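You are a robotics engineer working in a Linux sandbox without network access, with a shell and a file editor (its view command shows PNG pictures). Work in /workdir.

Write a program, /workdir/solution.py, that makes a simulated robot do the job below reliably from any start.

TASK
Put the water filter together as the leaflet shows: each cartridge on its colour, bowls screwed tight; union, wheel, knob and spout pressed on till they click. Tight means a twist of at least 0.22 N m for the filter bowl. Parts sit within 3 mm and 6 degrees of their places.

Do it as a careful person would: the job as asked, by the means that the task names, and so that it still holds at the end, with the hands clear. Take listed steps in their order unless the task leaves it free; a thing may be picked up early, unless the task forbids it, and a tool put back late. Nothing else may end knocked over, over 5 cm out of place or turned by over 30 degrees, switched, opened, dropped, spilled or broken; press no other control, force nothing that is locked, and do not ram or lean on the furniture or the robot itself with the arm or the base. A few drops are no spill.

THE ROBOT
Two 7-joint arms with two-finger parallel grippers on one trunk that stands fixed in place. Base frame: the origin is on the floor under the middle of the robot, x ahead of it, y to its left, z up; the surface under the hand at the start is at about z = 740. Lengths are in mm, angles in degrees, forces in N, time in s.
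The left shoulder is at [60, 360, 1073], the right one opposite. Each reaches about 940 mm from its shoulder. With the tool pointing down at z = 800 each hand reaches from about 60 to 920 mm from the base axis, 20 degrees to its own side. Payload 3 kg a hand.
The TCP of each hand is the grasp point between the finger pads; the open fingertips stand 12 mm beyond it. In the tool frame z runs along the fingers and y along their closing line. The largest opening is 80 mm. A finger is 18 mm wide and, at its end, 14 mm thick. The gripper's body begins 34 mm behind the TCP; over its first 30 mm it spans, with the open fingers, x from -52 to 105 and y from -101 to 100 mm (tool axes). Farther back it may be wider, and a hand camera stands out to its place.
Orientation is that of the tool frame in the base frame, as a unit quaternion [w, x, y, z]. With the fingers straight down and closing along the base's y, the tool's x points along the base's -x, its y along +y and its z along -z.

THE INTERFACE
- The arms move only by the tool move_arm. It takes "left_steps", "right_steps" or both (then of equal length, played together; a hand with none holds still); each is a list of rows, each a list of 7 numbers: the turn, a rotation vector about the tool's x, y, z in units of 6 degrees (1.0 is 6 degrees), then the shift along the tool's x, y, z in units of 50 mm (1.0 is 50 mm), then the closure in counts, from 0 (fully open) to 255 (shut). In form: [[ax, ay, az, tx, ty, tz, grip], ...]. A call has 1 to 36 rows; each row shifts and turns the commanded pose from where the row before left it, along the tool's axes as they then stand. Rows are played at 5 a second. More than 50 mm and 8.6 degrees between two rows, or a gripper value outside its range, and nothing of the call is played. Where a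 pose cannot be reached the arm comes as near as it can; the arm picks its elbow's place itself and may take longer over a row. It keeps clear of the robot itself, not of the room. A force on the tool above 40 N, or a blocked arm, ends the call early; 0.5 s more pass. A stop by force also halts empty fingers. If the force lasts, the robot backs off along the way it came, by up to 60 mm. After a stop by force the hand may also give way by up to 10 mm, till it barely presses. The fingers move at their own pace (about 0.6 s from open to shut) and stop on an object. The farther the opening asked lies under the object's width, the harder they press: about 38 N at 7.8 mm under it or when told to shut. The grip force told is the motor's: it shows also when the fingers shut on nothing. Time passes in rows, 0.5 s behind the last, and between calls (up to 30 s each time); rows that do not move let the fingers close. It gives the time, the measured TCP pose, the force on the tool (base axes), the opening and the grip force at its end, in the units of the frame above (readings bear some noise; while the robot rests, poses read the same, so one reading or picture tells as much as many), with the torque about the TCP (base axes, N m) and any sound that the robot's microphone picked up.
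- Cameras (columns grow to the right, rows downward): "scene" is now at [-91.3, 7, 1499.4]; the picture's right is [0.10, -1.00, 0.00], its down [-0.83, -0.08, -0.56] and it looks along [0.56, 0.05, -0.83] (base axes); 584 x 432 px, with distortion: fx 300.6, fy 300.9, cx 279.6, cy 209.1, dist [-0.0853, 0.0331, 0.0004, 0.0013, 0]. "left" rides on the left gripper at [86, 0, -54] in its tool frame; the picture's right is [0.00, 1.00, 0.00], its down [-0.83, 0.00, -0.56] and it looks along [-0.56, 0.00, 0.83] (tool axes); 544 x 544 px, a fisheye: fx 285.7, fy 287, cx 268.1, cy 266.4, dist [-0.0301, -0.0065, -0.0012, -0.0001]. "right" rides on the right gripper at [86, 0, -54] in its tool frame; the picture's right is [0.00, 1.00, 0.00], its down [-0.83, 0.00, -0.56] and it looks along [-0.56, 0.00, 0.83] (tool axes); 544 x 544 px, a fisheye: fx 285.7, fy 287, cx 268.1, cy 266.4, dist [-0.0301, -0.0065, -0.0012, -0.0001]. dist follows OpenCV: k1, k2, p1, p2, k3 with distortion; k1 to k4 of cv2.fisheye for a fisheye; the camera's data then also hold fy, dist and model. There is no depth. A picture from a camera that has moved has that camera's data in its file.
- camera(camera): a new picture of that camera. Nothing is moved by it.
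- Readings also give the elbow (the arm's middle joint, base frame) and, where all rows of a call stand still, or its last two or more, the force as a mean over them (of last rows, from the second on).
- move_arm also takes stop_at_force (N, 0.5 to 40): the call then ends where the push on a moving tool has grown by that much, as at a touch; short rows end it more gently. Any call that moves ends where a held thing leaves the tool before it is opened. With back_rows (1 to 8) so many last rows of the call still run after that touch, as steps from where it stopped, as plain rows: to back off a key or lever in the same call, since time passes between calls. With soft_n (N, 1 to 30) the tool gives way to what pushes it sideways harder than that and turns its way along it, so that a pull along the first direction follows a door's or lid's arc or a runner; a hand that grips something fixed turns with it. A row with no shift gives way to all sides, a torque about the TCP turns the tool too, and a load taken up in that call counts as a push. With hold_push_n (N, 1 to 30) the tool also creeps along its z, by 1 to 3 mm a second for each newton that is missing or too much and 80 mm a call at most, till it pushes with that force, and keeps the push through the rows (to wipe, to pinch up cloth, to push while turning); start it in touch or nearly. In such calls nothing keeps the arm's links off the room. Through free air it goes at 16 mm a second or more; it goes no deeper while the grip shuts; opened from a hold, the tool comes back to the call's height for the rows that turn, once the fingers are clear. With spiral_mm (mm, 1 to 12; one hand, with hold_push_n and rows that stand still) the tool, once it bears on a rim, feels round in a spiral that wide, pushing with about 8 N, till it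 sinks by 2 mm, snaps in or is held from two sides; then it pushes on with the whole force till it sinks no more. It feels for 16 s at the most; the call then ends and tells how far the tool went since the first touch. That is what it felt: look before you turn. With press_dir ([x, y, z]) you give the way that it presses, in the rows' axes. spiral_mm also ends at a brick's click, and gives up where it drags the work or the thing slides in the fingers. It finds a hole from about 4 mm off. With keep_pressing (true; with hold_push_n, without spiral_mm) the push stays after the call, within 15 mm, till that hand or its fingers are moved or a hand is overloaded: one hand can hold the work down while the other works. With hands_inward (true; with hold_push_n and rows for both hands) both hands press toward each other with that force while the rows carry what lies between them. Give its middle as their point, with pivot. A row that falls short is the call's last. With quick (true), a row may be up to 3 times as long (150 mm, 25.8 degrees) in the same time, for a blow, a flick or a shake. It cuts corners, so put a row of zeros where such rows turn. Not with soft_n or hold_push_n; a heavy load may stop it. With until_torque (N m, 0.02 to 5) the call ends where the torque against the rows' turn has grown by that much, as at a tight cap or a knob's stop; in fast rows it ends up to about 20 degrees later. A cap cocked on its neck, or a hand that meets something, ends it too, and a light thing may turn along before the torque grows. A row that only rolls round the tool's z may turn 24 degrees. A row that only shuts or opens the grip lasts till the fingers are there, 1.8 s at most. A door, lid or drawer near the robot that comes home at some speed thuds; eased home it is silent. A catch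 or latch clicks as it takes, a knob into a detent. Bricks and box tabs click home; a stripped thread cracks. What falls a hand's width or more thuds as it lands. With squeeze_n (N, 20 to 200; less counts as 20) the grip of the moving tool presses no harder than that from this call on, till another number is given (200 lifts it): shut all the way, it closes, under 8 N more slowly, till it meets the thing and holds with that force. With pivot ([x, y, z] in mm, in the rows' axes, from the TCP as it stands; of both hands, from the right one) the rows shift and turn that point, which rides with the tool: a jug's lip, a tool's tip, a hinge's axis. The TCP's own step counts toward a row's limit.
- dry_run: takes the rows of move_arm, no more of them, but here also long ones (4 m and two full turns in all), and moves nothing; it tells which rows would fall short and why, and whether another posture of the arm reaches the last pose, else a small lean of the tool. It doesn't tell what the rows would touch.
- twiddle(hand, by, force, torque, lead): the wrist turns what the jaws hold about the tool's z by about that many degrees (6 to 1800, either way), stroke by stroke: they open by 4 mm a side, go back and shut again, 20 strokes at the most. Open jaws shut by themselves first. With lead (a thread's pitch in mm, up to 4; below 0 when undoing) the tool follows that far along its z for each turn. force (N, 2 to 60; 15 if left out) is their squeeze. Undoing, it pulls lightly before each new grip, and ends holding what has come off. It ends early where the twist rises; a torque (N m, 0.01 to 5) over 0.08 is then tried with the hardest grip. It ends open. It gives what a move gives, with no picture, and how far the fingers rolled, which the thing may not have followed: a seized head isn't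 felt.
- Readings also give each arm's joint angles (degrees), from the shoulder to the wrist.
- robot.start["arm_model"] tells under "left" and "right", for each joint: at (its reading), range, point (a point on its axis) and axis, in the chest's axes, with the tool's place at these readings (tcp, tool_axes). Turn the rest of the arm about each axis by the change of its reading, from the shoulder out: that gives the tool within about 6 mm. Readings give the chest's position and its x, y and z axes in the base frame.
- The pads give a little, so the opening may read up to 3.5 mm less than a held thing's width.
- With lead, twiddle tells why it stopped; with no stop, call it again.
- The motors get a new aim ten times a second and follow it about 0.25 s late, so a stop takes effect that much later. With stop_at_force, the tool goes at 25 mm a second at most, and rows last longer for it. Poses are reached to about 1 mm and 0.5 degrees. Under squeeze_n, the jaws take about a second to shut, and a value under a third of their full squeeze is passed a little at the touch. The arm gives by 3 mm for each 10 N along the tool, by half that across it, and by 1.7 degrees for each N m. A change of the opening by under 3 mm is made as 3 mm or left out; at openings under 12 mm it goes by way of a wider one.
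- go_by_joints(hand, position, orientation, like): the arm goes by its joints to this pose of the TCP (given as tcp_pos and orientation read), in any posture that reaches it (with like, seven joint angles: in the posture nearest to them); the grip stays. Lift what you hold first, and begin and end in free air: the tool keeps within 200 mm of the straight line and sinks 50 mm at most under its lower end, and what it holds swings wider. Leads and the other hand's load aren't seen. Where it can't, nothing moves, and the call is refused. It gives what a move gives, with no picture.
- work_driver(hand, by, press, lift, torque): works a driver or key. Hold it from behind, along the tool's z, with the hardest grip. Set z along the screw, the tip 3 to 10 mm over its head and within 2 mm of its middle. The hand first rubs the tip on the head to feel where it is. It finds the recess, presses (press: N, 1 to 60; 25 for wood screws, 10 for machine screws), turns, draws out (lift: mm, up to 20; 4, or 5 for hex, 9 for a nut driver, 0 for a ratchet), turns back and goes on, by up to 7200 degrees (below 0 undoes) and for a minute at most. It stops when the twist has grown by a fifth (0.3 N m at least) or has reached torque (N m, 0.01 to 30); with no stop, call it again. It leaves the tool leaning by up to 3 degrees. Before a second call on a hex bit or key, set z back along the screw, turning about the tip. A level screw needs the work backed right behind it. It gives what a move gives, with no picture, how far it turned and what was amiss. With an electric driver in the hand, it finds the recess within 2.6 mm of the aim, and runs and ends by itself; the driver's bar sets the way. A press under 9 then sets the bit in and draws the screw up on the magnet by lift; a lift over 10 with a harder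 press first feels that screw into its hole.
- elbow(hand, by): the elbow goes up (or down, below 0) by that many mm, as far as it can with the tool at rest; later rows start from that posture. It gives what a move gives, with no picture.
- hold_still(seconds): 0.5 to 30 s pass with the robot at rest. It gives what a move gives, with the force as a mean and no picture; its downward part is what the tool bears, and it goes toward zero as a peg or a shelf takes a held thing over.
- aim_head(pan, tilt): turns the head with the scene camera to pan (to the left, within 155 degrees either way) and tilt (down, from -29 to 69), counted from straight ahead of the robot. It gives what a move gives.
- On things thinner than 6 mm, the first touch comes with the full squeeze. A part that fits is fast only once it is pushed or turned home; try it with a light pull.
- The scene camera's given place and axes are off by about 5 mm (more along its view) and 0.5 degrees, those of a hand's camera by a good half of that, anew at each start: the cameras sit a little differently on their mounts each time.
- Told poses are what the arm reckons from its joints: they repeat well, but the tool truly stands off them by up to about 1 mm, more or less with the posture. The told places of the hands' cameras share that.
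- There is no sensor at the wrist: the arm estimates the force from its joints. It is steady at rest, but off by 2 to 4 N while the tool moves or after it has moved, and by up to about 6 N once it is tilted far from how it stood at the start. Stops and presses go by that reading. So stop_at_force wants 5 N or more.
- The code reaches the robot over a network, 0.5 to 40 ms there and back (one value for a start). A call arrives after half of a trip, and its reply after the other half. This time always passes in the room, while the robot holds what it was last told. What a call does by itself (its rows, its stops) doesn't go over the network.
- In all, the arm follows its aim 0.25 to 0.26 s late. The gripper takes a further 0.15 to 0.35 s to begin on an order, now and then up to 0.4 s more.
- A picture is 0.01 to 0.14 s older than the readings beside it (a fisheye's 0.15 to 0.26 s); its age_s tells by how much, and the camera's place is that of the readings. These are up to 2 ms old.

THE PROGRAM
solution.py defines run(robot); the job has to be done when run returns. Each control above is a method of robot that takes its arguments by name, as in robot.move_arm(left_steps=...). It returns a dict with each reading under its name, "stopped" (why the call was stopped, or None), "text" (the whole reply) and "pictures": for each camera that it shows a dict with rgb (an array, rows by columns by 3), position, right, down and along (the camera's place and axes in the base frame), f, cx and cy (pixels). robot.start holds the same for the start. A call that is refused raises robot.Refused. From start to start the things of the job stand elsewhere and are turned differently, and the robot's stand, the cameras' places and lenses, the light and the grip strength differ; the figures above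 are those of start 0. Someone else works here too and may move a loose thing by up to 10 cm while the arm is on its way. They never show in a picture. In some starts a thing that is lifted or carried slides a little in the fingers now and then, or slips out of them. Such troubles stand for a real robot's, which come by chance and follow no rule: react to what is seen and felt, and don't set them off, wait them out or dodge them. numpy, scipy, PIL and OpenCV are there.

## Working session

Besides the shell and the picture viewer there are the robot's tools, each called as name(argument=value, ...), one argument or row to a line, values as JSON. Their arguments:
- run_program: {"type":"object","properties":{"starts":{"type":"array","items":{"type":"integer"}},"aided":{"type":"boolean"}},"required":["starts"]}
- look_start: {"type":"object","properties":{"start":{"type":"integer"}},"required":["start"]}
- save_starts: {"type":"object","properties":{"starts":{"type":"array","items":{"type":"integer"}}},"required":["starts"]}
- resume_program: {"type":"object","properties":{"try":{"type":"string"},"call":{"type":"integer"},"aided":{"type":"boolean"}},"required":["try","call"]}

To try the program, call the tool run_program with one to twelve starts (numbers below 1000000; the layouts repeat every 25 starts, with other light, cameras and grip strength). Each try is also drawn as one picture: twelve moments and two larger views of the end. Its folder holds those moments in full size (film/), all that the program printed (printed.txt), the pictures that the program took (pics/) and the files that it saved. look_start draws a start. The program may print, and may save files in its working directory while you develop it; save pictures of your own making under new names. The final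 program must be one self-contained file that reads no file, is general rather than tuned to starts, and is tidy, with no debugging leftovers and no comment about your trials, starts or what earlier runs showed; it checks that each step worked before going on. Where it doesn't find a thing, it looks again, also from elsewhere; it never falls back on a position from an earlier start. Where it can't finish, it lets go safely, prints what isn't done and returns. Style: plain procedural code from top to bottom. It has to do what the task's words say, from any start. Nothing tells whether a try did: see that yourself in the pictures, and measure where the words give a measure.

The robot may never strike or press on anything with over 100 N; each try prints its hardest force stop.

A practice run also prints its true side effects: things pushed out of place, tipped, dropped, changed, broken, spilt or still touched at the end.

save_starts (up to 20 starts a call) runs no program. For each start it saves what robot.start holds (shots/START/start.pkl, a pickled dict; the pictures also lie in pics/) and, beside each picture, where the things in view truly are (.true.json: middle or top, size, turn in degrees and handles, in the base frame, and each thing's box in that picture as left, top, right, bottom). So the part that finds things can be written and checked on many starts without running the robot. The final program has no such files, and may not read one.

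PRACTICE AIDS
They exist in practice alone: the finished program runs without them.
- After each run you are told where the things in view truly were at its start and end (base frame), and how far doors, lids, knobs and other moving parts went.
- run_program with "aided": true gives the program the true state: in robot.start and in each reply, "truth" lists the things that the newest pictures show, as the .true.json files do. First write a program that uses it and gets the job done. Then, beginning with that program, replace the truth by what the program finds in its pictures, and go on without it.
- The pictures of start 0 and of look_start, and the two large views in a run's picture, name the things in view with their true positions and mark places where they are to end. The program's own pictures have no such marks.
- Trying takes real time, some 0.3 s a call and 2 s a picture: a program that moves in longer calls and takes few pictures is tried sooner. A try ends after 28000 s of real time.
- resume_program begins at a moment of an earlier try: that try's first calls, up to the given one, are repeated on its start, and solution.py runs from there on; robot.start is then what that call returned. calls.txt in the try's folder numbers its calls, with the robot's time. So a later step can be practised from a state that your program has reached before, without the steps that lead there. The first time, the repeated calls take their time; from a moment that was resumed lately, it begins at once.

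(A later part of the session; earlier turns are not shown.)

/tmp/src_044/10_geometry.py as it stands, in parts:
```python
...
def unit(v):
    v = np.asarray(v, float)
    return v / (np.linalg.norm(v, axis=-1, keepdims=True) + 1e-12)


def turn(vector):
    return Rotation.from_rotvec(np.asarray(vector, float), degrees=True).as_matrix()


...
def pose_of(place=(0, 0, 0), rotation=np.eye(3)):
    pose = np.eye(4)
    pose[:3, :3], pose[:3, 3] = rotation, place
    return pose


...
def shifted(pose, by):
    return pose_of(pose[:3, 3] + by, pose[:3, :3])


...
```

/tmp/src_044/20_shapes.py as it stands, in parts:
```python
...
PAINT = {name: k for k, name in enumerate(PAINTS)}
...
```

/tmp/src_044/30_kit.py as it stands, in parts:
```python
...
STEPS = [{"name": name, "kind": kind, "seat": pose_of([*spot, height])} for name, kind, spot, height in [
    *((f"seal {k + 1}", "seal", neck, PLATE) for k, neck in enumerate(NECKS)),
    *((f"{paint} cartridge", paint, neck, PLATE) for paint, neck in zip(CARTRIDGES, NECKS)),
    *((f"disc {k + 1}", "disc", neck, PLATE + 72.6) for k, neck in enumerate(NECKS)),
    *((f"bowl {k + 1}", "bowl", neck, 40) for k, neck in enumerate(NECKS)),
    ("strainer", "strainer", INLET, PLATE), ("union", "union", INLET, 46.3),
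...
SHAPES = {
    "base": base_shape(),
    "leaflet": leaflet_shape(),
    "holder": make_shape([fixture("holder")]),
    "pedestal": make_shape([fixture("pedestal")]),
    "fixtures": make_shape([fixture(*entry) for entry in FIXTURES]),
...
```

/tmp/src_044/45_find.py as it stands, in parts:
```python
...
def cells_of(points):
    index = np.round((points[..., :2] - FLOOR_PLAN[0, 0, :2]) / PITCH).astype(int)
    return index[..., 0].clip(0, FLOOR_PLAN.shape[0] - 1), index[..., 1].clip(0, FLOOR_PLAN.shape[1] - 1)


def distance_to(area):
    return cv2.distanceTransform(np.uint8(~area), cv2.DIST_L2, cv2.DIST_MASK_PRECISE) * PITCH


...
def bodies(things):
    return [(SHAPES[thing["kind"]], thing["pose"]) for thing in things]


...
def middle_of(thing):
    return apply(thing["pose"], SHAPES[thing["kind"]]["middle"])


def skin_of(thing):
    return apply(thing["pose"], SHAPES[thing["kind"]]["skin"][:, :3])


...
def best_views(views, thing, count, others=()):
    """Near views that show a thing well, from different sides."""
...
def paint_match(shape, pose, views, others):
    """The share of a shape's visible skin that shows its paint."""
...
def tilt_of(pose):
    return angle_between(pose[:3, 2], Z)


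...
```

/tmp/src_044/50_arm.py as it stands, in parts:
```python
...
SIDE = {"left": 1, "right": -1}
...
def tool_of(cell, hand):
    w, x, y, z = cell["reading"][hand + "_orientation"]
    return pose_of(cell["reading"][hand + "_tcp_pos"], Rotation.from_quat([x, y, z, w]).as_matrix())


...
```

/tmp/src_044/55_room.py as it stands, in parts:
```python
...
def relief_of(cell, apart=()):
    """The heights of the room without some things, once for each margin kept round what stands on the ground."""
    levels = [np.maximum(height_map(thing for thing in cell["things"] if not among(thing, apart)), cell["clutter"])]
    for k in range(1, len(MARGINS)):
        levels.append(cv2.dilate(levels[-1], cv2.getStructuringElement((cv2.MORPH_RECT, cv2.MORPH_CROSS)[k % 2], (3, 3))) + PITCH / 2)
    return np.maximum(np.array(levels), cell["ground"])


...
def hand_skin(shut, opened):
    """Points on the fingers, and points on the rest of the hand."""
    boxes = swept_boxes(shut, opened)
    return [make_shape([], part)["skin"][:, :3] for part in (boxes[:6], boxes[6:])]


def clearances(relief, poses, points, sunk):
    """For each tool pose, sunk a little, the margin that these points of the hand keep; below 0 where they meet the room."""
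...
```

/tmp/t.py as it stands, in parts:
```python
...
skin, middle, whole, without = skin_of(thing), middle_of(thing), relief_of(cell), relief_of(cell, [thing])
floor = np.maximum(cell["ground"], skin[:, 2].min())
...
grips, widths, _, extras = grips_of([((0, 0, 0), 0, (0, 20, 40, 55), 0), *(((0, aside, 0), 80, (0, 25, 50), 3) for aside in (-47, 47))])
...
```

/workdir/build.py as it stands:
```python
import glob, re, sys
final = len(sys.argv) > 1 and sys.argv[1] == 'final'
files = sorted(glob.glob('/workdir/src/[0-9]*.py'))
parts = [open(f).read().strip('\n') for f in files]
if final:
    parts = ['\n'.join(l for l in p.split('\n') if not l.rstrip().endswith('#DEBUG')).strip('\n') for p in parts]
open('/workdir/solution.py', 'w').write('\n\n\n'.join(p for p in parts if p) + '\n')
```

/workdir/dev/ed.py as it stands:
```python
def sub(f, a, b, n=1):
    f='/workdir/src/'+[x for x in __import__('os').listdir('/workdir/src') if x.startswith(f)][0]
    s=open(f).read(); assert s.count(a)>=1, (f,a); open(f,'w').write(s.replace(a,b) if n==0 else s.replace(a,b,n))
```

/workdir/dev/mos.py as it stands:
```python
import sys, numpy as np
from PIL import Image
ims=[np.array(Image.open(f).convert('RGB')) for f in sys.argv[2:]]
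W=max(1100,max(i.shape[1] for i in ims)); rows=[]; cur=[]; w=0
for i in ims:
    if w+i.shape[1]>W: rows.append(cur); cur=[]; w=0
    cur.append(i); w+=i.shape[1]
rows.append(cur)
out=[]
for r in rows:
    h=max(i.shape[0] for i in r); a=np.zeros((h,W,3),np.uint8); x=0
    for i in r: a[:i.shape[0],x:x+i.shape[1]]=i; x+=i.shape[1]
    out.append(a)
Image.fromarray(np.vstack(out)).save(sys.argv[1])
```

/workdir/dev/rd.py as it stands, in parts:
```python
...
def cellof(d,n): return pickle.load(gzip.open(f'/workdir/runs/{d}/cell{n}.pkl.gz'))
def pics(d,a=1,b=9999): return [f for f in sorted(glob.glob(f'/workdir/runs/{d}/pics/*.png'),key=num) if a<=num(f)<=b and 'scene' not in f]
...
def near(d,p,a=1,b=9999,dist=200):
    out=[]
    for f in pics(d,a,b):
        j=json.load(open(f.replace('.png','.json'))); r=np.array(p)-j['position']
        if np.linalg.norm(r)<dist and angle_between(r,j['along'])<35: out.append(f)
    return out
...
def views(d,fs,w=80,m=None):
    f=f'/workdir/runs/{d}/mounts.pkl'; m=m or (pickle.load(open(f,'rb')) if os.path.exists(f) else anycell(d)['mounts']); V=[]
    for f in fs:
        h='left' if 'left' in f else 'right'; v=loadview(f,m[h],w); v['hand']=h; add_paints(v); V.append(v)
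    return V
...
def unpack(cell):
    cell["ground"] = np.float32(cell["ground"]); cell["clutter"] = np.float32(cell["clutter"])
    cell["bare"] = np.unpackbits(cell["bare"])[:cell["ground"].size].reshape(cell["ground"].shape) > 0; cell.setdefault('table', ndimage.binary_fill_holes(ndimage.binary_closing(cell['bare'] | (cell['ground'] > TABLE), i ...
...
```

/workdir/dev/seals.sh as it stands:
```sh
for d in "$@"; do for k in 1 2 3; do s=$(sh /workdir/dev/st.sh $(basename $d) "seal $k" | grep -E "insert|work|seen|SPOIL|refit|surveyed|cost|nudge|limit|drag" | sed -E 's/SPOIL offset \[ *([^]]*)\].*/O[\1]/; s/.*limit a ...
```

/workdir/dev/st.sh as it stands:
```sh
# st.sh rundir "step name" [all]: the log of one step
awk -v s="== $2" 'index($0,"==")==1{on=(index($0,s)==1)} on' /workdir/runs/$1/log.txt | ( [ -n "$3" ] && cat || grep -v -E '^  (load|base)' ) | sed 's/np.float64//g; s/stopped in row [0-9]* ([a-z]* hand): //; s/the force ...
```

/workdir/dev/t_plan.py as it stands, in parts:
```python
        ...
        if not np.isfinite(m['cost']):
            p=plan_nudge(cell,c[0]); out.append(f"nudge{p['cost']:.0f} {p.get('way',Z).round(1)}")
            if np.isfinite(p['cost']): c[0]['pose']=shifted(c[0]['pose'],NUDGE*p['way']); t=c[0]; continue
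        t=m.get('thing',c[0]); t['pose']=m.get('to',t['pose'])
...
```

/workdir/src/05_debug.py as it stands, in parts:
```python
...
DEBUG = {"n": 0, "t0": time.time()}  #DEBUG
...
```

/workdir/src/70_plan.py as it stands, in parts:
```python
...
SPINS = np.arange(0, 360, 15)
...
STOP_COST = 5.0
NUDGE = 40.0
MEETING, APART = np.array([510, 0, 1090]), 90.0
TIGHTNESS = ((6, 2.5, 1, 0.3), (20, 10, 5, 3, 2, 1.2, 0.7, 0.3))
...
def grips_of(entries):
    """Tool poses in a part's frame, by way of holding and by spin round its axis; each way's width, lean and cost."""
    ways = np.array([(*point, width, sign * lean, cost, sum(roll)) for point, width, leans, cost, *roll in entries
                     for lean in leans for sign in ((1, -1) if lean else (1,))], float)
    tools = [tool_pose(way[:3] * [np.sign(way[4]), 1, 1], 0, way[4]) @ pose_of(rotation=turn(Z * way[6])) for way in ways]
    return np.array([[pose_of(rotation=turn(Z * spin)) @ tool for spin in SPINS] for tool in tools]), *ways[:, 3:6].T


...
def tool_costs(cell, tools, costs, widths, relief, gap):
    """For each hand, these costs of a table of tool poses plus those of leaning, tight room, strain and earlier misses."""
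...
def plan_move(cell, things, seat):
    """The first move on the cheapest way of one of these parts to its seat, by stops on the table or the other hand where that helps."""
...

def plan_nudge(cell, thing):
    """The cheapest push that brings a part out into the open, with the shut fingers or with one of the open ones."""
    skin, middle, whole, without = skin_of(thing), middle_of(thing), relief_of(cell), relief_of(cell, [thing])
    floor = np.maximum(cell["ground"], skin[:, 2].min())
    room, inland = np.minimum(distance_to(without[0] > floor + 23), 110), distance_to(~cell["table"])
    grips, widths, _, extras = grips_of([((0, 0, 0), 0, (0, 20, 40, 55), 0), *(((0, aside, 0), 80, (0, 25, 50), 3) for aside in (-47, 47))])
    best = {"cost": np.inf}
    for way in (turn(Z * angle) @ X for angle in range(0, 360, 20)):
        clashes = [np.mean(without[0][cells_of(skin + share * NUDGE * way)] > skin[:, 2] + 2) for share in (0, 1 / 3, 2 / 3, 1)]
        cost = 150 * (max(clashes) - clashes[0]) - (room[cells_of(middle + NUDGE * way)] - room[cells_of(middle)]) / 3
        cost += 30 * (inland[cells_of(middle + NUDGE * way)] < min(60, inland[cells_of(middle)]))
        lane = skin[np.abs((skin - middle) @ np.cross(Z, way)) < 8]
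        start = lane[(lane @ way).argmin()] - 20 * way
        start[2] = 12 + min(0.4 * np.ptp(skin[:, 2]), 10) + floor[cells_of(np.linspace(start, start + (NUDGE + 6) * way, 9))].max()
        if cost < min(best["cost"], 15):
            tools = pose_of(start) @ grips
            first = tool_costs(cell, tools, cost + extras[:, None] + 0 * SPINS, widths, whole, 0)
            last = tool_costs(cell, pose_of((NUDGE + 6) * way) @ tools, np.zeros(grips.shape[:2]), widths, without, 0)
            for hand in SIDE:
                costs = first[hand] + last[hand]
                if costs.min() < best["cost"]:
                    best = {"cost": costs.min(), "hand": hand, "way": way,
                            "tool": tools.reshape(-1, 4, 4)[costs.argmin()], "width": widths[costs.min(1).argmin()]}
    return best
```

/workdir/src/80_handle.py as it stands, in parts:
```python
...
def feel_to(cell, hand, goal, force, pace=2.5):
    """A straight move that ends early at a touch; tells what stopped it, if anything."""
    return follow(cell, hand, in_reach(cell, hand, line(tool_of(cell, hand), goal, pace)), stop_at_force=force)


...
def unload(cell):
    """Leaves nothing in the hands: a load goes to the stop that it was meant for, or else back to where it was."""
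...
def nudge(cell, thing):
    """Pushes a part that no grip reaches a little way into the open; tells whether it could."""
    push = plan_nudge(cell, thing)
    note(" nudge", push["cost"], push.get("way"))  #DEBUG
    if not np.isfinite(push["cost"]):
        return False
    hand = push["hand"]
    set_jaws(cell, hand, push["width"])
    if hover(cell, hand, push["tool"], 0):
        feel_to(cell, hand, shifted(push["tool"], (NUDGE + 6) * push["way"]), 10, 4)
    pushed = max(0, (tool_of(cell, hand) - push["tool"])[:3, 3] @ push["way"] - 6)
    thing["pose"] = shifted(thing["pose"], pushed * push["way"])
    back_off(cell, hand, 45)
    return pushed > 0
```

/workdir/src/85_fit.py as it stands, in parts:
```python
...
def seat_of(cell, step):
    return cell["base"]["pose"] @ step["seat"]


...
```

```bash
cd /workdir/dev; cat >> /tmp/t.py <<'E'
way=turn(Z*150)@X; aside=-6
lane = skin[np.abs((skin - middle) @ np.cross(Z, way)) < 8]
start = lane[(lane @ way).argmin()] - 18 * way; start+= np.cross(Z,way)*(aside-(start-middle)@np.cross(Z,way))
start[2] = 12 + min(0.4 * np.ptp(skin[:, 2]), 10) + floor[cells_of(np.linspace(start, start + (NUDGE + 6) * way, 9))].max()
print(start, floor.min(), floor[cells_of(start)])
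tools = pose_of(start) @ grips
first = tool_costs(cell, tools, extras[:, None] + 0 * SPINS, widths, whole, 0)['left']
for w,s in np.argwhere(np.isfinite(first)):
    T=tools[w,s]; E=shifted(T,46*way); print(w,SPINS[s],round(first[w,s]),T[:3,3].round(),T[:3,1].round(1),[clearances(without,[E],p,k)[0] for p,k in zip(hand_skin(widths[w],widths[w]),(1,5))])
for sp in (315,330,345,135,150,165):
  for w in (7,12):
    T=tools[w,sp//15]; print('  ',w,sp,T[:3,3].round(),T[:3,1].round(1),[[clearances(r,[P],p,k)[0] for p,k in zip(hand_skin(widths[w],widths[w]),(1,5))] for r,P in ((whole,T),(without,shifted(T,46*way)))])
E
python - < /tmp/t.py | tail -n +11
```

```text
[708.29876835 100.65629268 762.        ] 740.0 740.0
7 345 16 [696.  55. 762.] [0.3 1.  0. ] [np.float64(-2.0), np.float64(-2.0)]
   7 315 [675.  67. 762.] [0.7 0.7 0. ] [[np.float64(-2.0), np.float64(-2.0)], [np.float64(-2.0), np.float64(-2.0)]]
   12 315 [742. 134. 762.] [0.7 0.7 0. ] [[np.float64(-2.0), np.float64(-2.0)], [np.float64(-2.0), np.float64(-2.0)]]
   7 330 [685.  60. 762.] [0.5 0.9 0. ] [[np.float64(-2.0), np.float64(-2.0)], [np.float64(-2.0), np.float64(-2.0)]]
   12 330 [732. 141. 762.] [0.5 0.9 0. ] [[np.float64(-2.0), np.float64(-2.0)], [np.float64(-2.0), np.float64(-2.0)]]
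   7 345 [696.  55. 762.] [0.3 1.  0. ] [[np.float64(2.0), np.float64(2.0)], [np.float64(-2.0), np.float64(-2.0)]]
   12 345 [720. 146. 762.] [0.3 1.  0. ] [[np.float64(-2.0), np.float64(-2.0)], [np.float64(0.0), np.float64(-2.0)]]
   7 135 [742. 134. 762.] [-0.7 -0.7  0. ] [[np.float64(-2.0), np.float64(-2.0)], [np.float64(-2.0), np.float64(-2.0)]]
   12 135 [675.  67. 762.] [-0.7 -0.7  0. ] [[np.float64(-2.0), np.float64(-2.0)], [np.float64(-2.0), np.float64(-2.0)]]
   7 150 [732. 141. 762.] [-0.5 -0.9  0. ] [[np.float64(-2.0), np.float64(-2.0)], [np.float64(-2.0), np.float64(-2.0)]]
   12 150 [685.  60. 762.] [-0.5 -0.9  0. ] [[np.float64(-2.0), np.float64(-2.0)], [np.float64(-2.0), np.float64(-2.0)]]
   7 165 [720. 146. 762.] [-0.3 -1.   0. ] [[np.float64(-2.0), np.float64(-2.0)], [np.float64(0.0), np.float64(-2.0)]]
   12 165 [696.  55. 762.] [-0.3 -1.   0. ] [[np.float64(2.0), np.float64(-2.0)], [np.float64(-2.0), np.float64(-2.0)]]
```

```bash
cd /workdir/dev; python - <<'E'
f='/workdir/src/70_plan.py'; s=open(f).read()
a=s.index('def plan_nudge')
s=s[:a]+'''def plan_nudge(cell, thing):
    """The cheapest push that brings a part out into the open, with the shut fingers or with one of the open ones."""
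    skin, middle, whole, without = skin_of(thing), middle_of(thing), relief_of(cell), relief_of(cell, [thing])
    floor = np.maximum(cell["ground"], skin[:, 2].min())
    room, inland = np.minimum(distance_to(without[0] > floor + 23), 110), distance_to(~cell["table"])
    grips, widths, _, extras = grips_of([((0, 0, 0), 0, (0, 20, 40, 55), 0), *(((0, y, 0), 80, (0, 25, 50), 3) for y in (-47, 47))])
    best = {"cost": np.inf}
    for length, aside, angle in itertools.product((40, 16), (0, -5, 5), range(0, 360, 15)):
        way, left = turn(Z * angle)[:, :2].T @ np.eye(3)
        clashes = [np.mean(without[0][cells_of(skin + share * length * way)] > skin[:, 2] + 2) for share in (0, 1 / 3, 2 / 3, 1)]
        cost = 150 * (max(clashes) - clashes[0]) - (room[cells_of(middle + length * way)] - room[cells_of(middle)]) / 3
        cost += 30 * (inland[cells_of(middle + length * way)] < min(60, inland[cells_of(middle)])) + abs(aside) + 200 / length - 5
        lane = skin[np.abs((skin - middle) @ left - aside) < 8] - middle
        start = middle + ((lane @ way).min(initial=0) - 18) * way + aside * left
        stroke = (length + 6) * way
        start[2] = 12 + min(0.4 * np.ptp(skin[:, 2]), 10) + floor[cells_of(np.linspace(start, start + stroke, 9))].max()
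        if cost < min(best["cost"], 15):
            tools = pose_of(start) @ grips
            first = tool_costs(cell, tools, cost + extras[:, None] + 0 * SPINS, widths, whole, 0)
            last = tool_costs(cell, pose_of(stroke) @ tools, np.where(np.isfinite(np.minimum(*first.values())), 0, np.inf), widths, without, 0)
            for hand in SIDE:
                costs = first[hand] + last[hand]
                if costs.min() < best["cost"]:
                    best = {"cost": costs.min(), "hand": hand, "stroke": stroke,
                            "tool": tools.reshape(-1, 4, 4)[costs.argmin()], "width": widths[costs.min(1).argmin()]}
    return best
'''
s=s.replace('NUDGE = 40.0\n','').replace('way, left = turn(Z * angle)[:, :2].T @ np.eye(3)','way, left, _ = turn(Z * angle).T')
open(f,'w').write(s)
from ed import sub
sub('80','''        feel_to(cell, hand, shifted(push["tool"], (NUDGE + 6) * push["way"]), 10, 4)
    pushed = max(0, (tool_of(cell, hand) - push["tool"])[:3, 3] @ push["way"] - 6)
    thing["pose"] = shifted(thing["pose"], pushed * push["way"])
''','''        feel_to(cell, hand, shifted(push["tool"], push["stroke"]), 10, 4)
    pushed = max(0, (tool_of(cell, hand) - push["tool"])[:3, 3] @ unit(push["stroke"]) - 6)
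    thing["pose"] = shifted(thing["pose"], pushed * unit(push["stroke"]))
''')
sub('80','push.get("way")','push.get("stroke")')
E
cat > /tmp/t.py <<'E'
from rd import *
cell=unpack(cellof('045_start78','S10'))
th=[t for t in cell['things'] if t['kind']=='strainer'][0]
for k in range(4):
    t0=time.time(); p=plan_nudge(cell,th); print(round(time.time()-t0,1),p['cost'],p.get('stroke'),p.get('width'))
    if not np.isfinite(p['cost']): break
    th['pose']=shifted(th['pose'],p['stroke']-6*unit(p['stroke'])); c=plan_move(cell,[th],seat_of(cell,STEPS[12]))['cost']; print(c)
    if np.isfinite(c): break
E
sed -i "s/NUDGE\*p\['way'\]/p['stroke']*0.85/; s/p.get('way',Z)/p.get('stroke',Z)/" t_plan.py t_drop.py; grep -n NUDGE *.py ../src/*.py; cd ..; python build.py; cd dev; python - < /tmp/t.py; cat t_drop.py
```

```text
t_drop.py:25:                if np.isfinite(q['cost']): t['pose']=shifted(t['pose'],NUDGE*q['way']); continue
t_tmp.py:7:        print((I[:3,:3]@q['way']).round(2),(I@q['tool'])[:3,3].round(),(I@q['tool'])[:3,2].round(2),q['hand']); t['pose']=shifted(t['pose'],NUDGE*q['way'])
3.6 30.806438089252396 [ 19.05255888 -11.           0.        ] 80.0
inf
3.1 19.828328132996972 [-11.90567607  44.43258801   0.        ] 80.0
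7.011294565805448
from rd import *
d=sys.argv[1].split('/')[-1]; rng=np.random.default_rng(int(d[-2:]))
def show(m):
    if not np.isfinite(m['cost']): return 'NONE'
    return f"{m['hand'][0]}{m['cost']:.0f}L{angle_between(m['grip'][:3,2],-Z):.0f}"+(f"H{angle_between(m['taken'][0][:3,2],-Z):.0f}" if 'meeting' in m else '' if m['seats'] else f"t{tilt_of(m['to']):.0f}")
for n,kind,tilts in ((6,'disc',(180,180,90,37)),(12,'strainer',(90,90)),(13,'union',(180,180,90,90,90)),(14,'wheel',(180,90,90)),(15,'knob',(180,90,90)),(16,'spout',(90,)*6)):
    out=[]; t0=time.time()
    for tilt in tilts:
        cell=unpack(cellof(d,n)); cell['missed']=[]; seat=cell['base']['pose']@STEPS[n]['seat']
        cell['things']=[t for t in cell['things'] if t['kind']!=kind or 'seat' in t]
        room=distance_to(relief_of(cell)[0]>TRAY_TOP+1)
        while True:
            p=np.array([rng.uniform(340,640),rng.uniform(-350,350)+cell['base']['pose'][1,3],0])
            if room[cells_of(p)]>SHAPES[kind]['radius']*.8: break
        spin={'spout':rng.choice([0,180]),'union':rng.choice([110,-110,110,-110])}.get(kind,0)
        R=turn(Z*rng.uniform(0,360))@turn(Y*tilt)@turn(Z*spin); t={'kind':kind,'pose':pose_of(p-R@SHAPES[kind]['middle'],R)}
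        s=skin_of(t); t['pose']=shifted(t['pose'],Z*(cell['ground'][cells_of(s)]-s[:,2]).max()); cell['things'].append(t); o=[]
        for k in range(3):
            m=plan_move(cell,[t],seat); o.append(show(m))
            if not np.isfinite(m['cost']):
                st=starts_of(cell,t); print(' ',kind,tilt,middle_of(t).round(),t['pose'][:3,2].round(1),[round(min(x[h].min() for h in SIDE),1) for x in st])
                if k==0:
                    import planim; im=planim.plan_im(cell,box=(250,750,-450,550),sc=1); c=((550-middle_of(t)[1])/2,(750-middle_of(t)[0])/2); cv2.circle(im,(int(c[0]),int(c[1])),22,(255,255,255),1); Image.fromarray(im).save(f'/tmp/d_{d[-2:]}_{kind}{len(out)}.png')
                q=plan_nudge(cell,t); o.append(f"n{q['cost']:.0f}")
                if np.isfinite(q['cost']): t['pose']=shifted(t['pose'],NUDGE*q['way']); continue
                break
            t['pose']=m['to']
            if m['seats']: break
        out.append(f"{tilt}:"+','.join(o))
    print(d[-2:],kind,round(time.time()-t0),' '.join(out),flush=True)
```

```bash
cd /workdir; python dev/mos.py /tmp/m.png $(ls runs/045_start78/s*inspect_strainer.jpg | sed -n '1,10p')
```

```text
(no output)
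```

View /tmp/m.png

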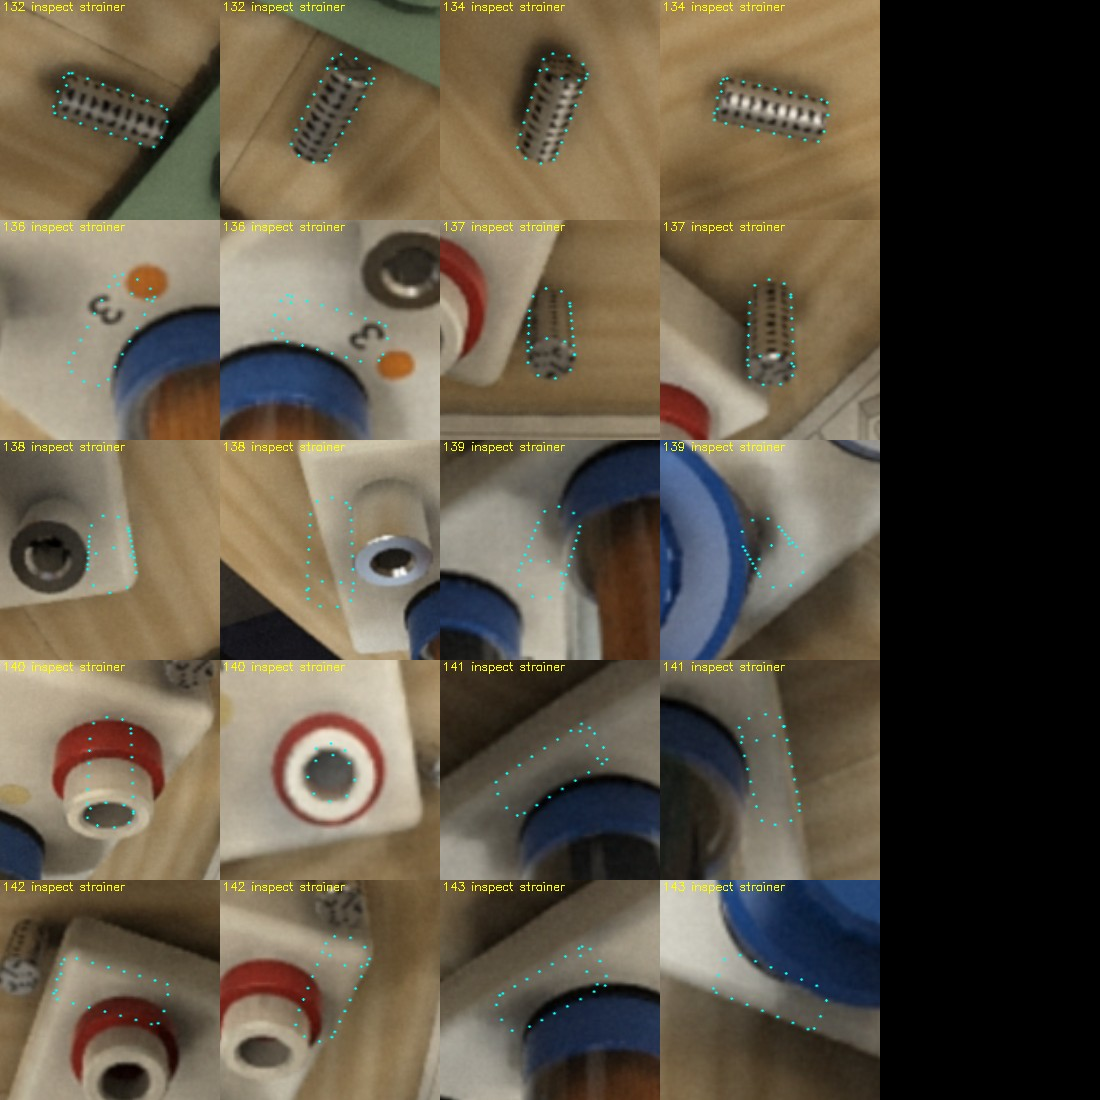

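```bash
cd /workdir/dev; grep -n "PAINT =" -B1 -A2 ../src/*.py; cat > /tmp/t.py <<'E'
from rd import *
def spark(v):
    logs = np.log(cv2.GaussianBlur(v["rgb"].astype(np.float32), (0, 0), 0.8) + 4)
    smooth = cv2.GaussianBlur(logs[..., 1], (0, 0), 1.5)
    steps = 4.5 * sum(slope ** 2 for slope in np.gradient(smooth))
    s = cv2.GaussianBlur((cv2.GaussianBlur(logs[..., 1] ** 2, (0, 0), 1.5) - smooth ** 2 - steps).clip(0), (0, 0), 1)
    return s
def pm(t,V,things,k):
    out=[]
    for v in V:
        s=spark(v); w={**v,'paints':{PAINT['metal']:np.uint8(255*s/(s+k))}}
        out.append(round(float(paint_match(SHAPES['strainer'],t['pose'],[w],bodies(o for o in things if o is not t))),2))
    return out
for d in sorted(glob.glob('/workdir/runs/04[145]_*')+glob.glob('/workdir/runs/039_*')):
    d=d.split('/')[-1]; cell=cellof(d,'S1'); t=[x for x in cell['things'] if x['kind']=='strainer'][0]
    fs=near(d,middle_of(t),b=135,dist=420); V=views(d,fs,m=cell['mounts']); V=best_views(V,t,4,bodies(o for o in cell['things'] if o is not t))
    fs=near(d,middle_of(t),a=600,dist=190)[:2]; C=views(d,fs,m=cell['mounts'])
    print(d[-2:],round(tilt_of(t['pose'])),'survey',pm(t,V,cell['things'],.005),pm(t,V,cell['things'],.002),'close',pm(t,C,cell['things'],.005))
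d='045_start78'
for k in range(9,22):
    cell=cellof(d,f'S{k}'); ts=[x for x in cell['things'] if x['kind']=='strainer']
    if not ts: continue
    t=ts[0]; allf=pics(d); i=[j for j,l in enumerate([l for l in open(f'/workdir/runs/{d}/calls.txt') if 'camera' in l]) if int(l.split()[0])<=cell['calls']][-1]
    cams=[f for f in allf]; cams=cams[len(cams)-len([l for l in open(f'/workdir/runs/{d}/calls.txt') if 'camera' in l]):]
    V=views(d,cams[i-17:i+1],m=cell['mounts']); V=best_views(V,t,4,bodies(o for o in cell['things'] if o is not t)); C=views(d,cams[i+1:i+3],m=cell['mounts'])
    print(k,middle_of(t).round(),'survey',pm(t,V,cell['things'],.005),pm(t,V,cell['things'],.002),'close',pm(t,C,cell['things'],.005))
E
python - < /tmp/t.py 2>&1 | tail -40
```

```text
../src/20_shapes.py-5-PAINTS = ["white", "red", "green", "blue", "orange", "cream", "black", "grey", "metal", "mat", "wood", "glass"]
../src/20_shapes.py:6:PAINT = {name: k for k, name in enumerate(PAINTS)}
../src/20_shapes.py-7-
../src/20_shapes.py-8-
50 0 survey [0.2, 0.17, 0.33, 0.1] [0.36, 0.31, 0.48, 0.19] close []
52 0 survey [0.48, 0.5, 0.47, 0.33] [0.65, 0.69, 0.67, 0.51] close [0.37, 0.47]
53 90 survey [0.43, 0.3, 0.25, 0.32] [0.6, 0.47, 0.35, 0.49] close []
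54 0 survey [0.27, 0.41, 0.41, 0.09] [0.45, 0.6, 0.62, 0.18] close []
55 90 survey [0.7, 0.67, 0.29, 0.39] [0.82, 0.8, 0.44, 0.54] close [0.66, 0.6]
56 90 survey [0.59, 0.46, 0.52, 0.69] [0.76, 0.63, 0.7, 0.84] close [0.37, 0.19]
57 0 survey [0.25, 0.32, 0.31, 0.23] [0.43, 0.51, 0.49, 0.4] close [0.35, 0.25]
58 90 survey [0.58, 0.44, 0.52, 0.35] [0.74, 0.61, 0.68, 0.53] close [0.32, 0.31]
59 90 survey [0.42, 0.48, 0.18, 0.35] [0.58, 0.63, 0.32, 0.52] close []
60 0 survey [0.36, 0.17, 0.32, 0.29] [0.57, 0.3, 0.52, 0.48] close [0.16, 0.27]
61 0 survey [0.15, 0.17, 0.22, 0.32] [0.29, 0.31, 0.38, 0.51] close [0.12, 0.18]
62 0 survey [0.08, 0.41, 0.21, 0.28] [0.17, 0.62, 0.36, 0.43] close []
72 0 survey [0.06, 0.27, 0.4, 0.28] [0.13, 0.46, 0.6, 0.46] close []
73 0 survey [0.33, 0.38, 0.28, 0.19] [0.51, 0.58, 0.45, 0.31] close [0.04, 0.15]
74 0 survey [0.2, 0.27, 0.24, 0.19] [0.36, 0.45, 0.41, 0.32] close [0.31, 0.22]
78 90 survey [0.48, 0.41, 0.23, 0.5] [0.65, 0.57, 0.4, 0.68] close [0.6, 0.53]
81 90 survey [0.63, 0.64, 0.46, 0.5] [0.77, 0.79, 0.65, 0.67] close []
83 90 survey [0.55, 0.59, 0.74, 0.5] [0.73, 0.76, 0.87, 0.66] close []
87 0 survey [0.06, 0.26, 0.15, 0.3] [0.13, 0.44, 0.28, 0.47] close [0.3, 0.04]
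97 0 survey [0.29, 0.49] [0.47, 0.69] close []
9 [433. 114. 771.] survey [0.13, 0.12, 0.36, 0.0] [0.22, 0.19, 0.46, 0.0] close [0.13, 0.1]
10 [684. 108. 756.] survey [0.37, 0.23, 0.17, 0.14] [0.56, 0.4, 0.3, 0.25] close [0.31, 0.45]
11 [409. 160. 795.] survey [0.01, 0.08, 0.23, 0.01] [0.04, 0.12, 0.29, 0.02] close [0.01, 0.01]
12 [431.  38. 784.] survey [0.14, 0.37, 0.04, 0.14] [0.19, 0.5, 0.07, 0.21] close [0.01, 0.03]
13 [661.  74. 780.] survey [0.32, 0.34, 0.79, 0.56] [0.46, 0.46, 0.9, 0.75] close [0.09, 0.1]
14 [509.  15. 778.] survey [0.18, 0.36, 0.41, 0.13] [0.23, 0.52, 0.59, 0.17] close [0.09, 0.01]
15 [680.  79. 779.] survey [0.08, 0.22, 0.4, 0.51] [0.14, 0.35, 0.59, 0.71] close [0.06, 0.03]
16 [413.  48. 779.] survey [0.06, 0.18, 0.03, 0.39] [0.1, 0.25, 0.07, 0.56] close [0.08, 0.02]
17 [594. -15. 778.] survey [0.15, 0.36, 0.28, 0.1] [0.2, 0.52, 0.39, 0.19] close [0.15, 0.24]
18 [549.  73. 781.] survey [0.36, 0.23, 0.06, 0.05] [0.45, 0.3, 0.11, 0.1] close [0.09, 0.11]
19 [427. 179. 771.] survey [0.0, 0.03, 0.02, 0.01] [0.01, 0.06, 0.05, 0.03] close [0.0, 0.0]
20 [398. 126. 790.] survey [0.01, 0.03, 0.17, 0.01] [0.03, 0.04, 0.31, 0.02] close [0.04, 0.0]
21 [684. 108. 756.] survey [0.35, 0.25, 0.17, 0.2] [0.54, 0.43, 0.29, 0.36] close [0.29, 0.42]
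```

```bash
cd /workdir/dev; cat > /tmp/e.py <<'E'
from ed import sub
sub('60','0.9 * doubt * (off_base < 10))','0.75 * doubt * (off_base < 10))')
sub('90','''        unload(cell)
        if cell["vain"]''','''        unload(cell)
        if time.time() - DEBUG["t0"] > 3900: break  #DEBUG
        if cell["vain"]''')
E
python - < /tmp/e.py; cd ..; python build.py; ls *.txt
```

```text
all_true.txt
mode.txt
```

run_program(
  starts=[128,131,133,134,144],
  aided=true,
)

```text
start 128: the program ran to its end; ended at 1747 s after 872 calls; force stops 1, the hardest at 40 N; side effects: none; picture: runs/050_start128/film.png
truly, at the start (base frame, mm): filter base middle [530.0, 81.0, 770.0], turned 160.0 degrees; bowl seal middle [467.0, 307.0, 758.0], turned -88.0 degrees; sediment cartridge middle [536.0, 490.0, 790.0], turned 15.0 degrees; centring disc middle [479.0, 408.0, 759.0], turned -14.0 degrees; bowl seal middle [552.0, 311.0, 758.0], turned -88.0 degrees; carbon cartridge middle [568.0, 561.0, 759.0], turned 4.0 degrees; centring disc middle [560.0, 407.0, 759.0], turned 96.0 degrees; bowl seal middle [637.0, 314.0, 758.0], turned -88.0 degrees; mineral cartridge middle [444.0, 480.0, 790.0], turned -125.0 degrees; centring disc middle [707.0, 512.0, 751.0], turned 108.0 degrees; inlet strainer middle [483.0, 238.0, 747.0], turned 7.0 degrees; filter bowl middle [633.0, -150.0, 776.0], turned 173.0 degrees; filter bowl middle [662.0, -361.0, 776.0], turned -150.0 degrees; filter bowl middle [564.0, -294.0, 777.0], turned 112.0 degrees; hose union middle [370.0, 432.0, 764.0], turned 170.0 degrees; month wheel middle [414.0, -154.0, 756.0], turned -58.0 degrees
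truly, at the end (base frame, mm): filter base middle [530.0, 80.0, 770.0], turned 160.0 degrees; bowl seal middle [434.0, 83.0, 777.0], turned 0.0 degrees; sediment cartridge middle [607.0, 21.0, 817.0], turned 27.0 degrees; centring disc middle [434.0, 82.0, 859.0], turned -101.0 degrees; bowl seal middle [520.0, 52.0, 777.0], turned -62.0 degrees; carbon cartridge middle [519.0, 52.0, 817.0], turned 157.0 degrees; centring disc middle [519.0, 52.0, 859.0], turned -169.0 degrees; bowl seal middle [607.0, 21.0, 777.0], turned -93.0 degrees; mineral cartridge middle [433.0, 83.0, 817.0], turned 128.0 degrees; centring disc middle [607.0, 21.0, 859.0], turned 135.0 degrees; filter bowl middle [520.0, 52.0, 837.0], turned -3.0 degrees; filter bowl middle [607.0, 21.0, 837.0], turned -67.0 degrees; filter bowl middle [433.0, 83.0, 837.0], turned 107.0 degrees; hose union middle [669.0, 75.0, 802.0], turned 161.0 degrees; month wheel middle [587.0, 104.0, 790.0], turned 13.0 degrees; flow knob middle [501.0, 135.0, 793.0], turned -112.0 degrees
The filter is assembled.

start 131: the program ran to its end; ended at 1789 s after 914 calls; force stops 0; side effects: none; picture: runs/050_start131/film.png
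truly, at the start (base frame, mm): filter base middle [542.0, -27.0, 770.0], turned -85.0 degrees; bowl seal middle [423.0, 223.0, 758.0], turned -92.0 degrees; sediment cartridge middle [513.0, 372.0, 790.0], turned -92.0 degrees; centring disc middle [660.0, 318.0, 751.0], turned -64.0 degrees; bowl seal middle [508.0, 220.0, 758.0], turned -92.0 degrees; carbon cartridge middle [590.0, 347.0, 790.0], turned -162.0 degrees; centring disc middle [450.0, 297.0, 759.0], turned 165.0 degrees; bowl seal middle [593.0, 217.0, 758.0], turned -92.0 degrees; mineral cartridge middle [347.0, 194.0, 790.0], turned 107.0 degrees; centring disc middle [452.0, 382.0, 759.0], turned 21.0 degrees; inlet strainer middle [306.0, 346.0, 747.0], turned -88.0 degrees; filter bowl middle [529.0, -296.0, 777.0], turned 79.0 degrees; filter bowl middle [600.0, -450.0, 776.0], turned -174.0 degrees; filter bowl middle [355.0, -428.0, 777.0], turned 84.0 degrees; hose union middle [322.0, 438.0, 757.0], turned -46.0 degrees; month wheel middle [393.0, -227.0, 756.0], turned 42.0 degrees
truly, at the end (base frame, mm): filter base middle [542.0, -27.0, 770.0], turned -84.0 degrees; bowl seal middle [581.0, -117.0, 777.0], turned 5.0 degrees; sediment cartridge middle [563.0, 67.0, 817.0], turned -129.0 degrees; centring disc middle [562.0, 67.0, 859.0], turned -28.0 degrees; bowl seal middle [572.0, -24.0, 777.0], turned 170.0 degrees; carbon cartridge middle [571.0, -25.0, 817.0], turned -141.0 degrees; centring disc middle [571.0, -25.0, 859.0], turned 131.0 degrees; bowl seal middle [563.0, 67.0, 777.0], turned -118.0 degrees; mineral cartridge middle [581.0, -116.0, 817.0], turned 175.0 degrees; centring disc middle [580.0, -116.0, 859.0], turned 170.0 degrees; filter bowl middle [572.0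, -24.0, 837.0], turned -41.0 degrees; filter bowl middle [563.0, 67.0, 837.0], turned -117.0 degrees; filter bowl middle [581.0, -116.0, 837.0], turned 8.0 degrees; hose union middle [487.0, 101.0, 802.0], turned -84.0 degrees; month wheel middle [496.0, 14.0, 790.0], turned -95.0 degrees; flow knob middle [505.0, -77.0, 793.0], turned 44.0 degrees
The filter is assembled.

start 133: the program ran to its end; ended at 1900 s after 902 calls; force stops 1, the hardest at 40 N; side effects: none; picture: runs/050_start133/film.png
truly, at the start (base frame, mm): filter base middle [406.0, 86.0, 770.0], turned 49.0 degrees; bowl seal middle [380.0, 313.0, 758.0], turned -90.0 degrees; sediment cartridge middle [488.0, 573.0, 758.0], turned -179.0 degrees; centring disc middle [389.0, 470.0, 759.0], turned 46.0 degrees; bowl seal middle [465.0, 313.0, 758.0], turned -90.0 degrees; carbon cartridge middle [567.0, 471.0, 790.0], turned -161.0 degrees; centring disc middle [292.0, 337.0, 759.0], turned -150.0 degrees; bowl seal middle [550.0, 313.0, 758.0], turned -90.0 degrees; mineral cartridge middle [281.0, 491.0, 790.0], turned 146.0 degrees; centring disc middle [550.0, 391.0, 760.0], turned -90.0 degrees; inlet strainer middle [612.0, 364.0, 747.0], turned 85.0 degrees; filter bowl middle [454.0, -252.0, 777.0], turned -102.0 degrees; filter bowl middle [572.0, -159.0, 776.0], turned 132.0 degrees; filter bowl middle [460.0, -147.0, 776.0], turned -177.0 degrees; hose union middle [315.0, 421.0, 764.0], turned -52.0 degrees; month wheel middle [278.0, -243.0, 756.0], turned 174.0 degrees
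truly, at the end (base frame, mm): filter base middle [405.0, 86.0, 770.0], turned 49.0 degrees; bowl seal middle [443.0, 175.0, 777.0], turned -116.0 degrees; sediment cartridge middle [322.0, 36.0, 817.0], turned -57.0 degrees; centring disc middle [382.0, 106.0, 859.0], turned -10.0 degrees; bowl seal middle [383.0, 105.0, 777.0], turned -84.0 degrees; carbon cartridge middle [382.0, 105.0, 817.0], turned -37.0 degrees; bowl seal middle [322.0, 36.0, 777.0], turned -101.0 degrees; mineral cartridge middle [444.0, 175.0, 817.0], turned 88.0 degrees; filter bowl middle [443.0, 175.0, 838.0], turned -44.0 degrees; filter bowl middle [322.0, 36.0, 837.0], turned 11.0 degrees; filter bowl middle [383.0, 106.0, 837.0], turned 160.0 degrees; hose union middle [350.0, -42.0, 802.0], turned 49.0 degrees; month wheel middle [407.0, 23.0, 790.0], turned 44.0 degrees; flow knob middle [467.0, 93.0, 793.0], turned -128.0 degrees; swan spout middle [540.0, 132.0, 846.0], turned 49.0 degrees; wooden knob middle [308.0, 765.0, 767.0], turned -90.0 degrees
The filter is assembled.

start 134: the program ran to its end; ended at 1625 s after 804 calls; force stops 0; side effects: none; picture: runs/050_start134/film.png
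truly, at the start (base frame, mm): filter base middle [575.0, 153.0, 770.0], turned 29.0 degrees; bowl seal middle [530.0, 363.0, 758.0], turned -90.0 degrees; sediment cartridge middle [628.0, 533.0, 790.0], turned -4.0 degrees; centring disc middle [530.0, 441.0, 760.0], turned -90.0 degrees; bowl seal middle [615.0, 363.0, 758.0], turned -90.0 degrees; carbon cartridge middle [740.0, 492.0, 790.0], turned 36.0 degrees; centring disc middle [640.0, 434.0, 759.0], turned 163.0 degrees; bowl seal middle [700.0, 363.0, 758.0], turned -90.0 degrees; mineral cartridge middle [565.0, 515.0, 790.0], turned -63.0 degrees; centring disc middle [470.0, 570.0, 751.0], turned -93.0 degrees; inlet strainer middle [556.0, 294.0, 747.0], turned 7.0 degrees; filter bowl middle [742.0, -155.0, 776.0], turned -116.0 degrees; filter bowl middle [642.0, -201.0, 777.0], turned 91.0 degrees; filter bowl middle [619.0, -315.0, 777.0], turned -125.0 degrees; hose union middle [421.0, 452.0, 764.0], turned 136.0 degrees; month wheel middle [755.0, -320.0, 753.0], turned -155.0 degrees
truly, at the end (base frame, mm): filter base middle [574.0, 153.0, 770.0], turned 29.0 degrees; bowl seal middle [640.0, 224.0, 777.0], turned -107.0 degrees; sediment cartridge middle [479.0, 135.0, 817.0], turned 10.0 degrees; centring disc middle [559.0, 179.0, 859.0], turned -32.0 degrees; bowl seal middle [560.0, 179.0, 777.0], turned -105.0 degrees; carbon cartridge middle [559.0, 179.0, 817.0], turned 34.0 degrees; centring disc middle [479.0, 135.0, 859.0], turned 158.0 degrees; bowl seal middle [479.0, 135.0, 777.0], turned -122.0 degrees; mineral cartridge middle [639.0, 224.0, 817.0], turned -49.0 degrees; centring disc middle [640.0, 224.0, 859.0], turned -79.0 degrees; filter bowl middle [559.0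, 180.0, 837.0], turned -48.0 degrees; filter bowl middle [640.0, 224.0, 837.0], turned 11.0 degrees; filter bowl middle [479.0, 135.0, 837.0], turned 36.0 degrees; hose union middle [478.0, 53.0, 802.0], turned 27.0 degrees; month wheel middle [554.0, 94.0, 790.0], turned 23.0 degrees; flow knob middle [634.0, 139.0, 793.0], turned 85.0 degrees
The filter is assembled.

start 144: the program ran to its end; ended at 1900 s after 971 calls; force stops 0; side effects: none; picture: runs/050_start144/film.png
truly, at the start (base frame, mm): filter base middle [516.0, 60.0, 770.0], turned -168.0 degrees; bowl seal middle [465.0, 331.0, 758.0], turned -98.0 degrees; sediment cartridge middle [602.0, 567.0, 759.0], turned 171.0 degrees; centring disc middle [512.0, 481.0, 759.0], turned 171.0 degrees; bowl seal middle [549.0, 319.0, 758.0], turned -98.0 degrees; carbon cartridge middle [666.0, 493.0, 790.0], turned -171.0 degrees; centring disc middle [381.0, 377.0, 759.0], turned 21.0 degrees; bowl seal middle [633.0, 308.0, 758.0], turned -98.0 degrees; mineral cartridge middle [389.0, 519.0, 790.0], turned 9.0 degrees; centring disc middle [668.0, 400.0, 759.0], turned -133.0 degrees; inlet strainer middle [521.0, 428.0, 764.0], turned 104.0 degrees; filter bowl middle [406.0, -68.0, 768.0], turned 93.0 degrees; filter bowl middle [562.0, -365.0, 776.0], turned 148.0 degrees; filter bowl middle [533.0, -207.0, 777.0], turned 116.0 degrees; hose union middle [392.0, 449.0, 764.0], turned -13.0 degrees; month wheel middle [424.0, -234.0, 756.0], turned 66.0 degrees
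truly, at the end (base frame, mm): filter base middle [515.0, 59.0, 770.0], turned -168.0 degrees; bowl seal middle [431.0, 10.0, 777.0], turned 150.0 degrees; sediment cartridge middle [611.0, 49.0, 817.0], turned -93.0 degrees; centring disc middle [611.0, 50.0, 859.0], turned 50.0 degrees; bowl seal middle [612.0, 49.0, 777.0], turned -99.0 degrees; carbon cartridge middle [521.0, 30.0, 817.0], turned 31.0 degrees; centring disc middle [431.0, 10.0, 859.0], turned 26.0 degrees; bowl seal middle [522.0, 29.0, 777.0], turned -145.0 degrees; mineral cartridge middle [431.0, 10.0, 817.0], turned -84.0 degrees; centring disc middle [521.0, 29.0, 859.0], turned 148.0 degrees; filter bowl middle [431.0, 10.0, 837.0], turned 166.0 degrees; filter bowl middle [521.0, 30.0, 837.0], turned 63.0 degrees; filter bowl middle [611.0, 49.0, 837.0], turned -97.0 degrees; hose union middle [635.0, 128.0, 802.0], turned -169.0 degrees; month wheel middle [551.0, 110.0, 790.0], turned 117.0 degrees; flow knob middle [461.0, 90.0, 793.0], turned 45.0 degrees
The filter is assembled.
```

```bash
cd /workdir; ls runs/050_start128 | grep -v "^s[0-9]\|^cell" | tr '\n' ' '; ls runs/050_start128/film | tr '\n' ' '; echo; sh dev/seals.sh runs/050_*; grep -c "surveyed" runs/050_*/log.txt; grep -h "END\|CRASH" runs/050_*/log.txt; grep -H "thud\|refit\|nudge\|blocked\|dry\|unwind\|spiral\|harder" runs/050_*/log.txt | cut -c15-150 | head -30
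```

```text
calls.txt film film.png log.txt pics printed.txt solution.py 00_0s.png 01_66s.png 02_107s.png 03_172s.png 04_279s.png 05_389s.png 06_539s.png 07_746s.png 08_1001s.png 09_1291s.png 10_1541s.png 11_1747s.png 
128/1 SURVEY TAKE I16.7 (r0.61 d1.6 t0/0) -0.4 (r0.73 d1.0 t1/0) 
128/2 TAKE I17.4 (r0.63 d1.5 t0/0) 16.4 12.1 !40 11. (r0.66 d1.3 t12/13) -0.1 (r0.68 d1.4 t1/0) 
128/3 TAKE I16.2 (r0.62 d1.8 t0/1) 4.4 -0.4 (r0.66 d0.8 t2/0) 
131/1 SURVEY TAKE I16.9 (r0.61 d2.0 t1/1) 3.9 -0.2 (r0.65 d1.7 t1/0) 
131/2 TAKE I17. (r0.56 d2.1 t1/1) 5.2 -0.5 (r0.53 d1.3 t2/0) 
131/3 TAKE I16.9 (r0.58 d1.3 t1/1) -0.5 (r0.51 d1.1 t2/0) 
133/1 SURVEY TAKE I16. (r0.60 d1.3 t0/0) 6.5 -1.5 (r0.69 d1.7 t2/0) 
133/2 TAKE I16.3 (r0.59 d1.9 t1/0) 11.7 -1.1 (r0.71 d1.7 t1/0) 
133/3 TAKE I16.8 (r0.59 d1.6 t1/1) !40 16.1 15.6 7.7 (r0.69 d1.7 t1/0) -0.1 (r0.66 d1.8 t1/1) 
134/1 SURVEY TAKE I16.9 (r0.62 d1.0 t1/1) -0.7 (r0.61 d0.8 t1/0) 
134/2 TAKE I16.3 (r0.63 d1.2 t0/0) -0.5 (r0.48 d0.8 t1/0) 
134/3 TAKE I17.1 (r0.62 d1.1 t1/1) -0.7 (r0.64 d0.2 t1/0) 
144/1 SURVEY TAKE I17.1 (r0.58 d2.1 t1/1) 7.7 -0.8 (r0.66 d1.5 t2/0) 
144/2 TAKE I16.3 (r0.61 d2.5 t0/0) 9. -0.7 (r0.63 d1.8 t2/0) 
144/3 TAKE I16.9 (r0.57 d1.7 t1/1) -0.5 (r0.69 d0.8 t2/0) 
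runs/050_start128/log.txt:1
runs/050_start131/log.txt:2
runs/050_start133/log.txt:1
runs/050_start134/log.txt:1
runs/050_start144/log.txt:2
END [] 1746.8 2337
END [] 1789.0 2414
END [] 1899.8 2537
END [] 1625.5 2226
END [] 1900.3 2589
144/log.txt: harder [ 0.3 -0.7  0.1]
```

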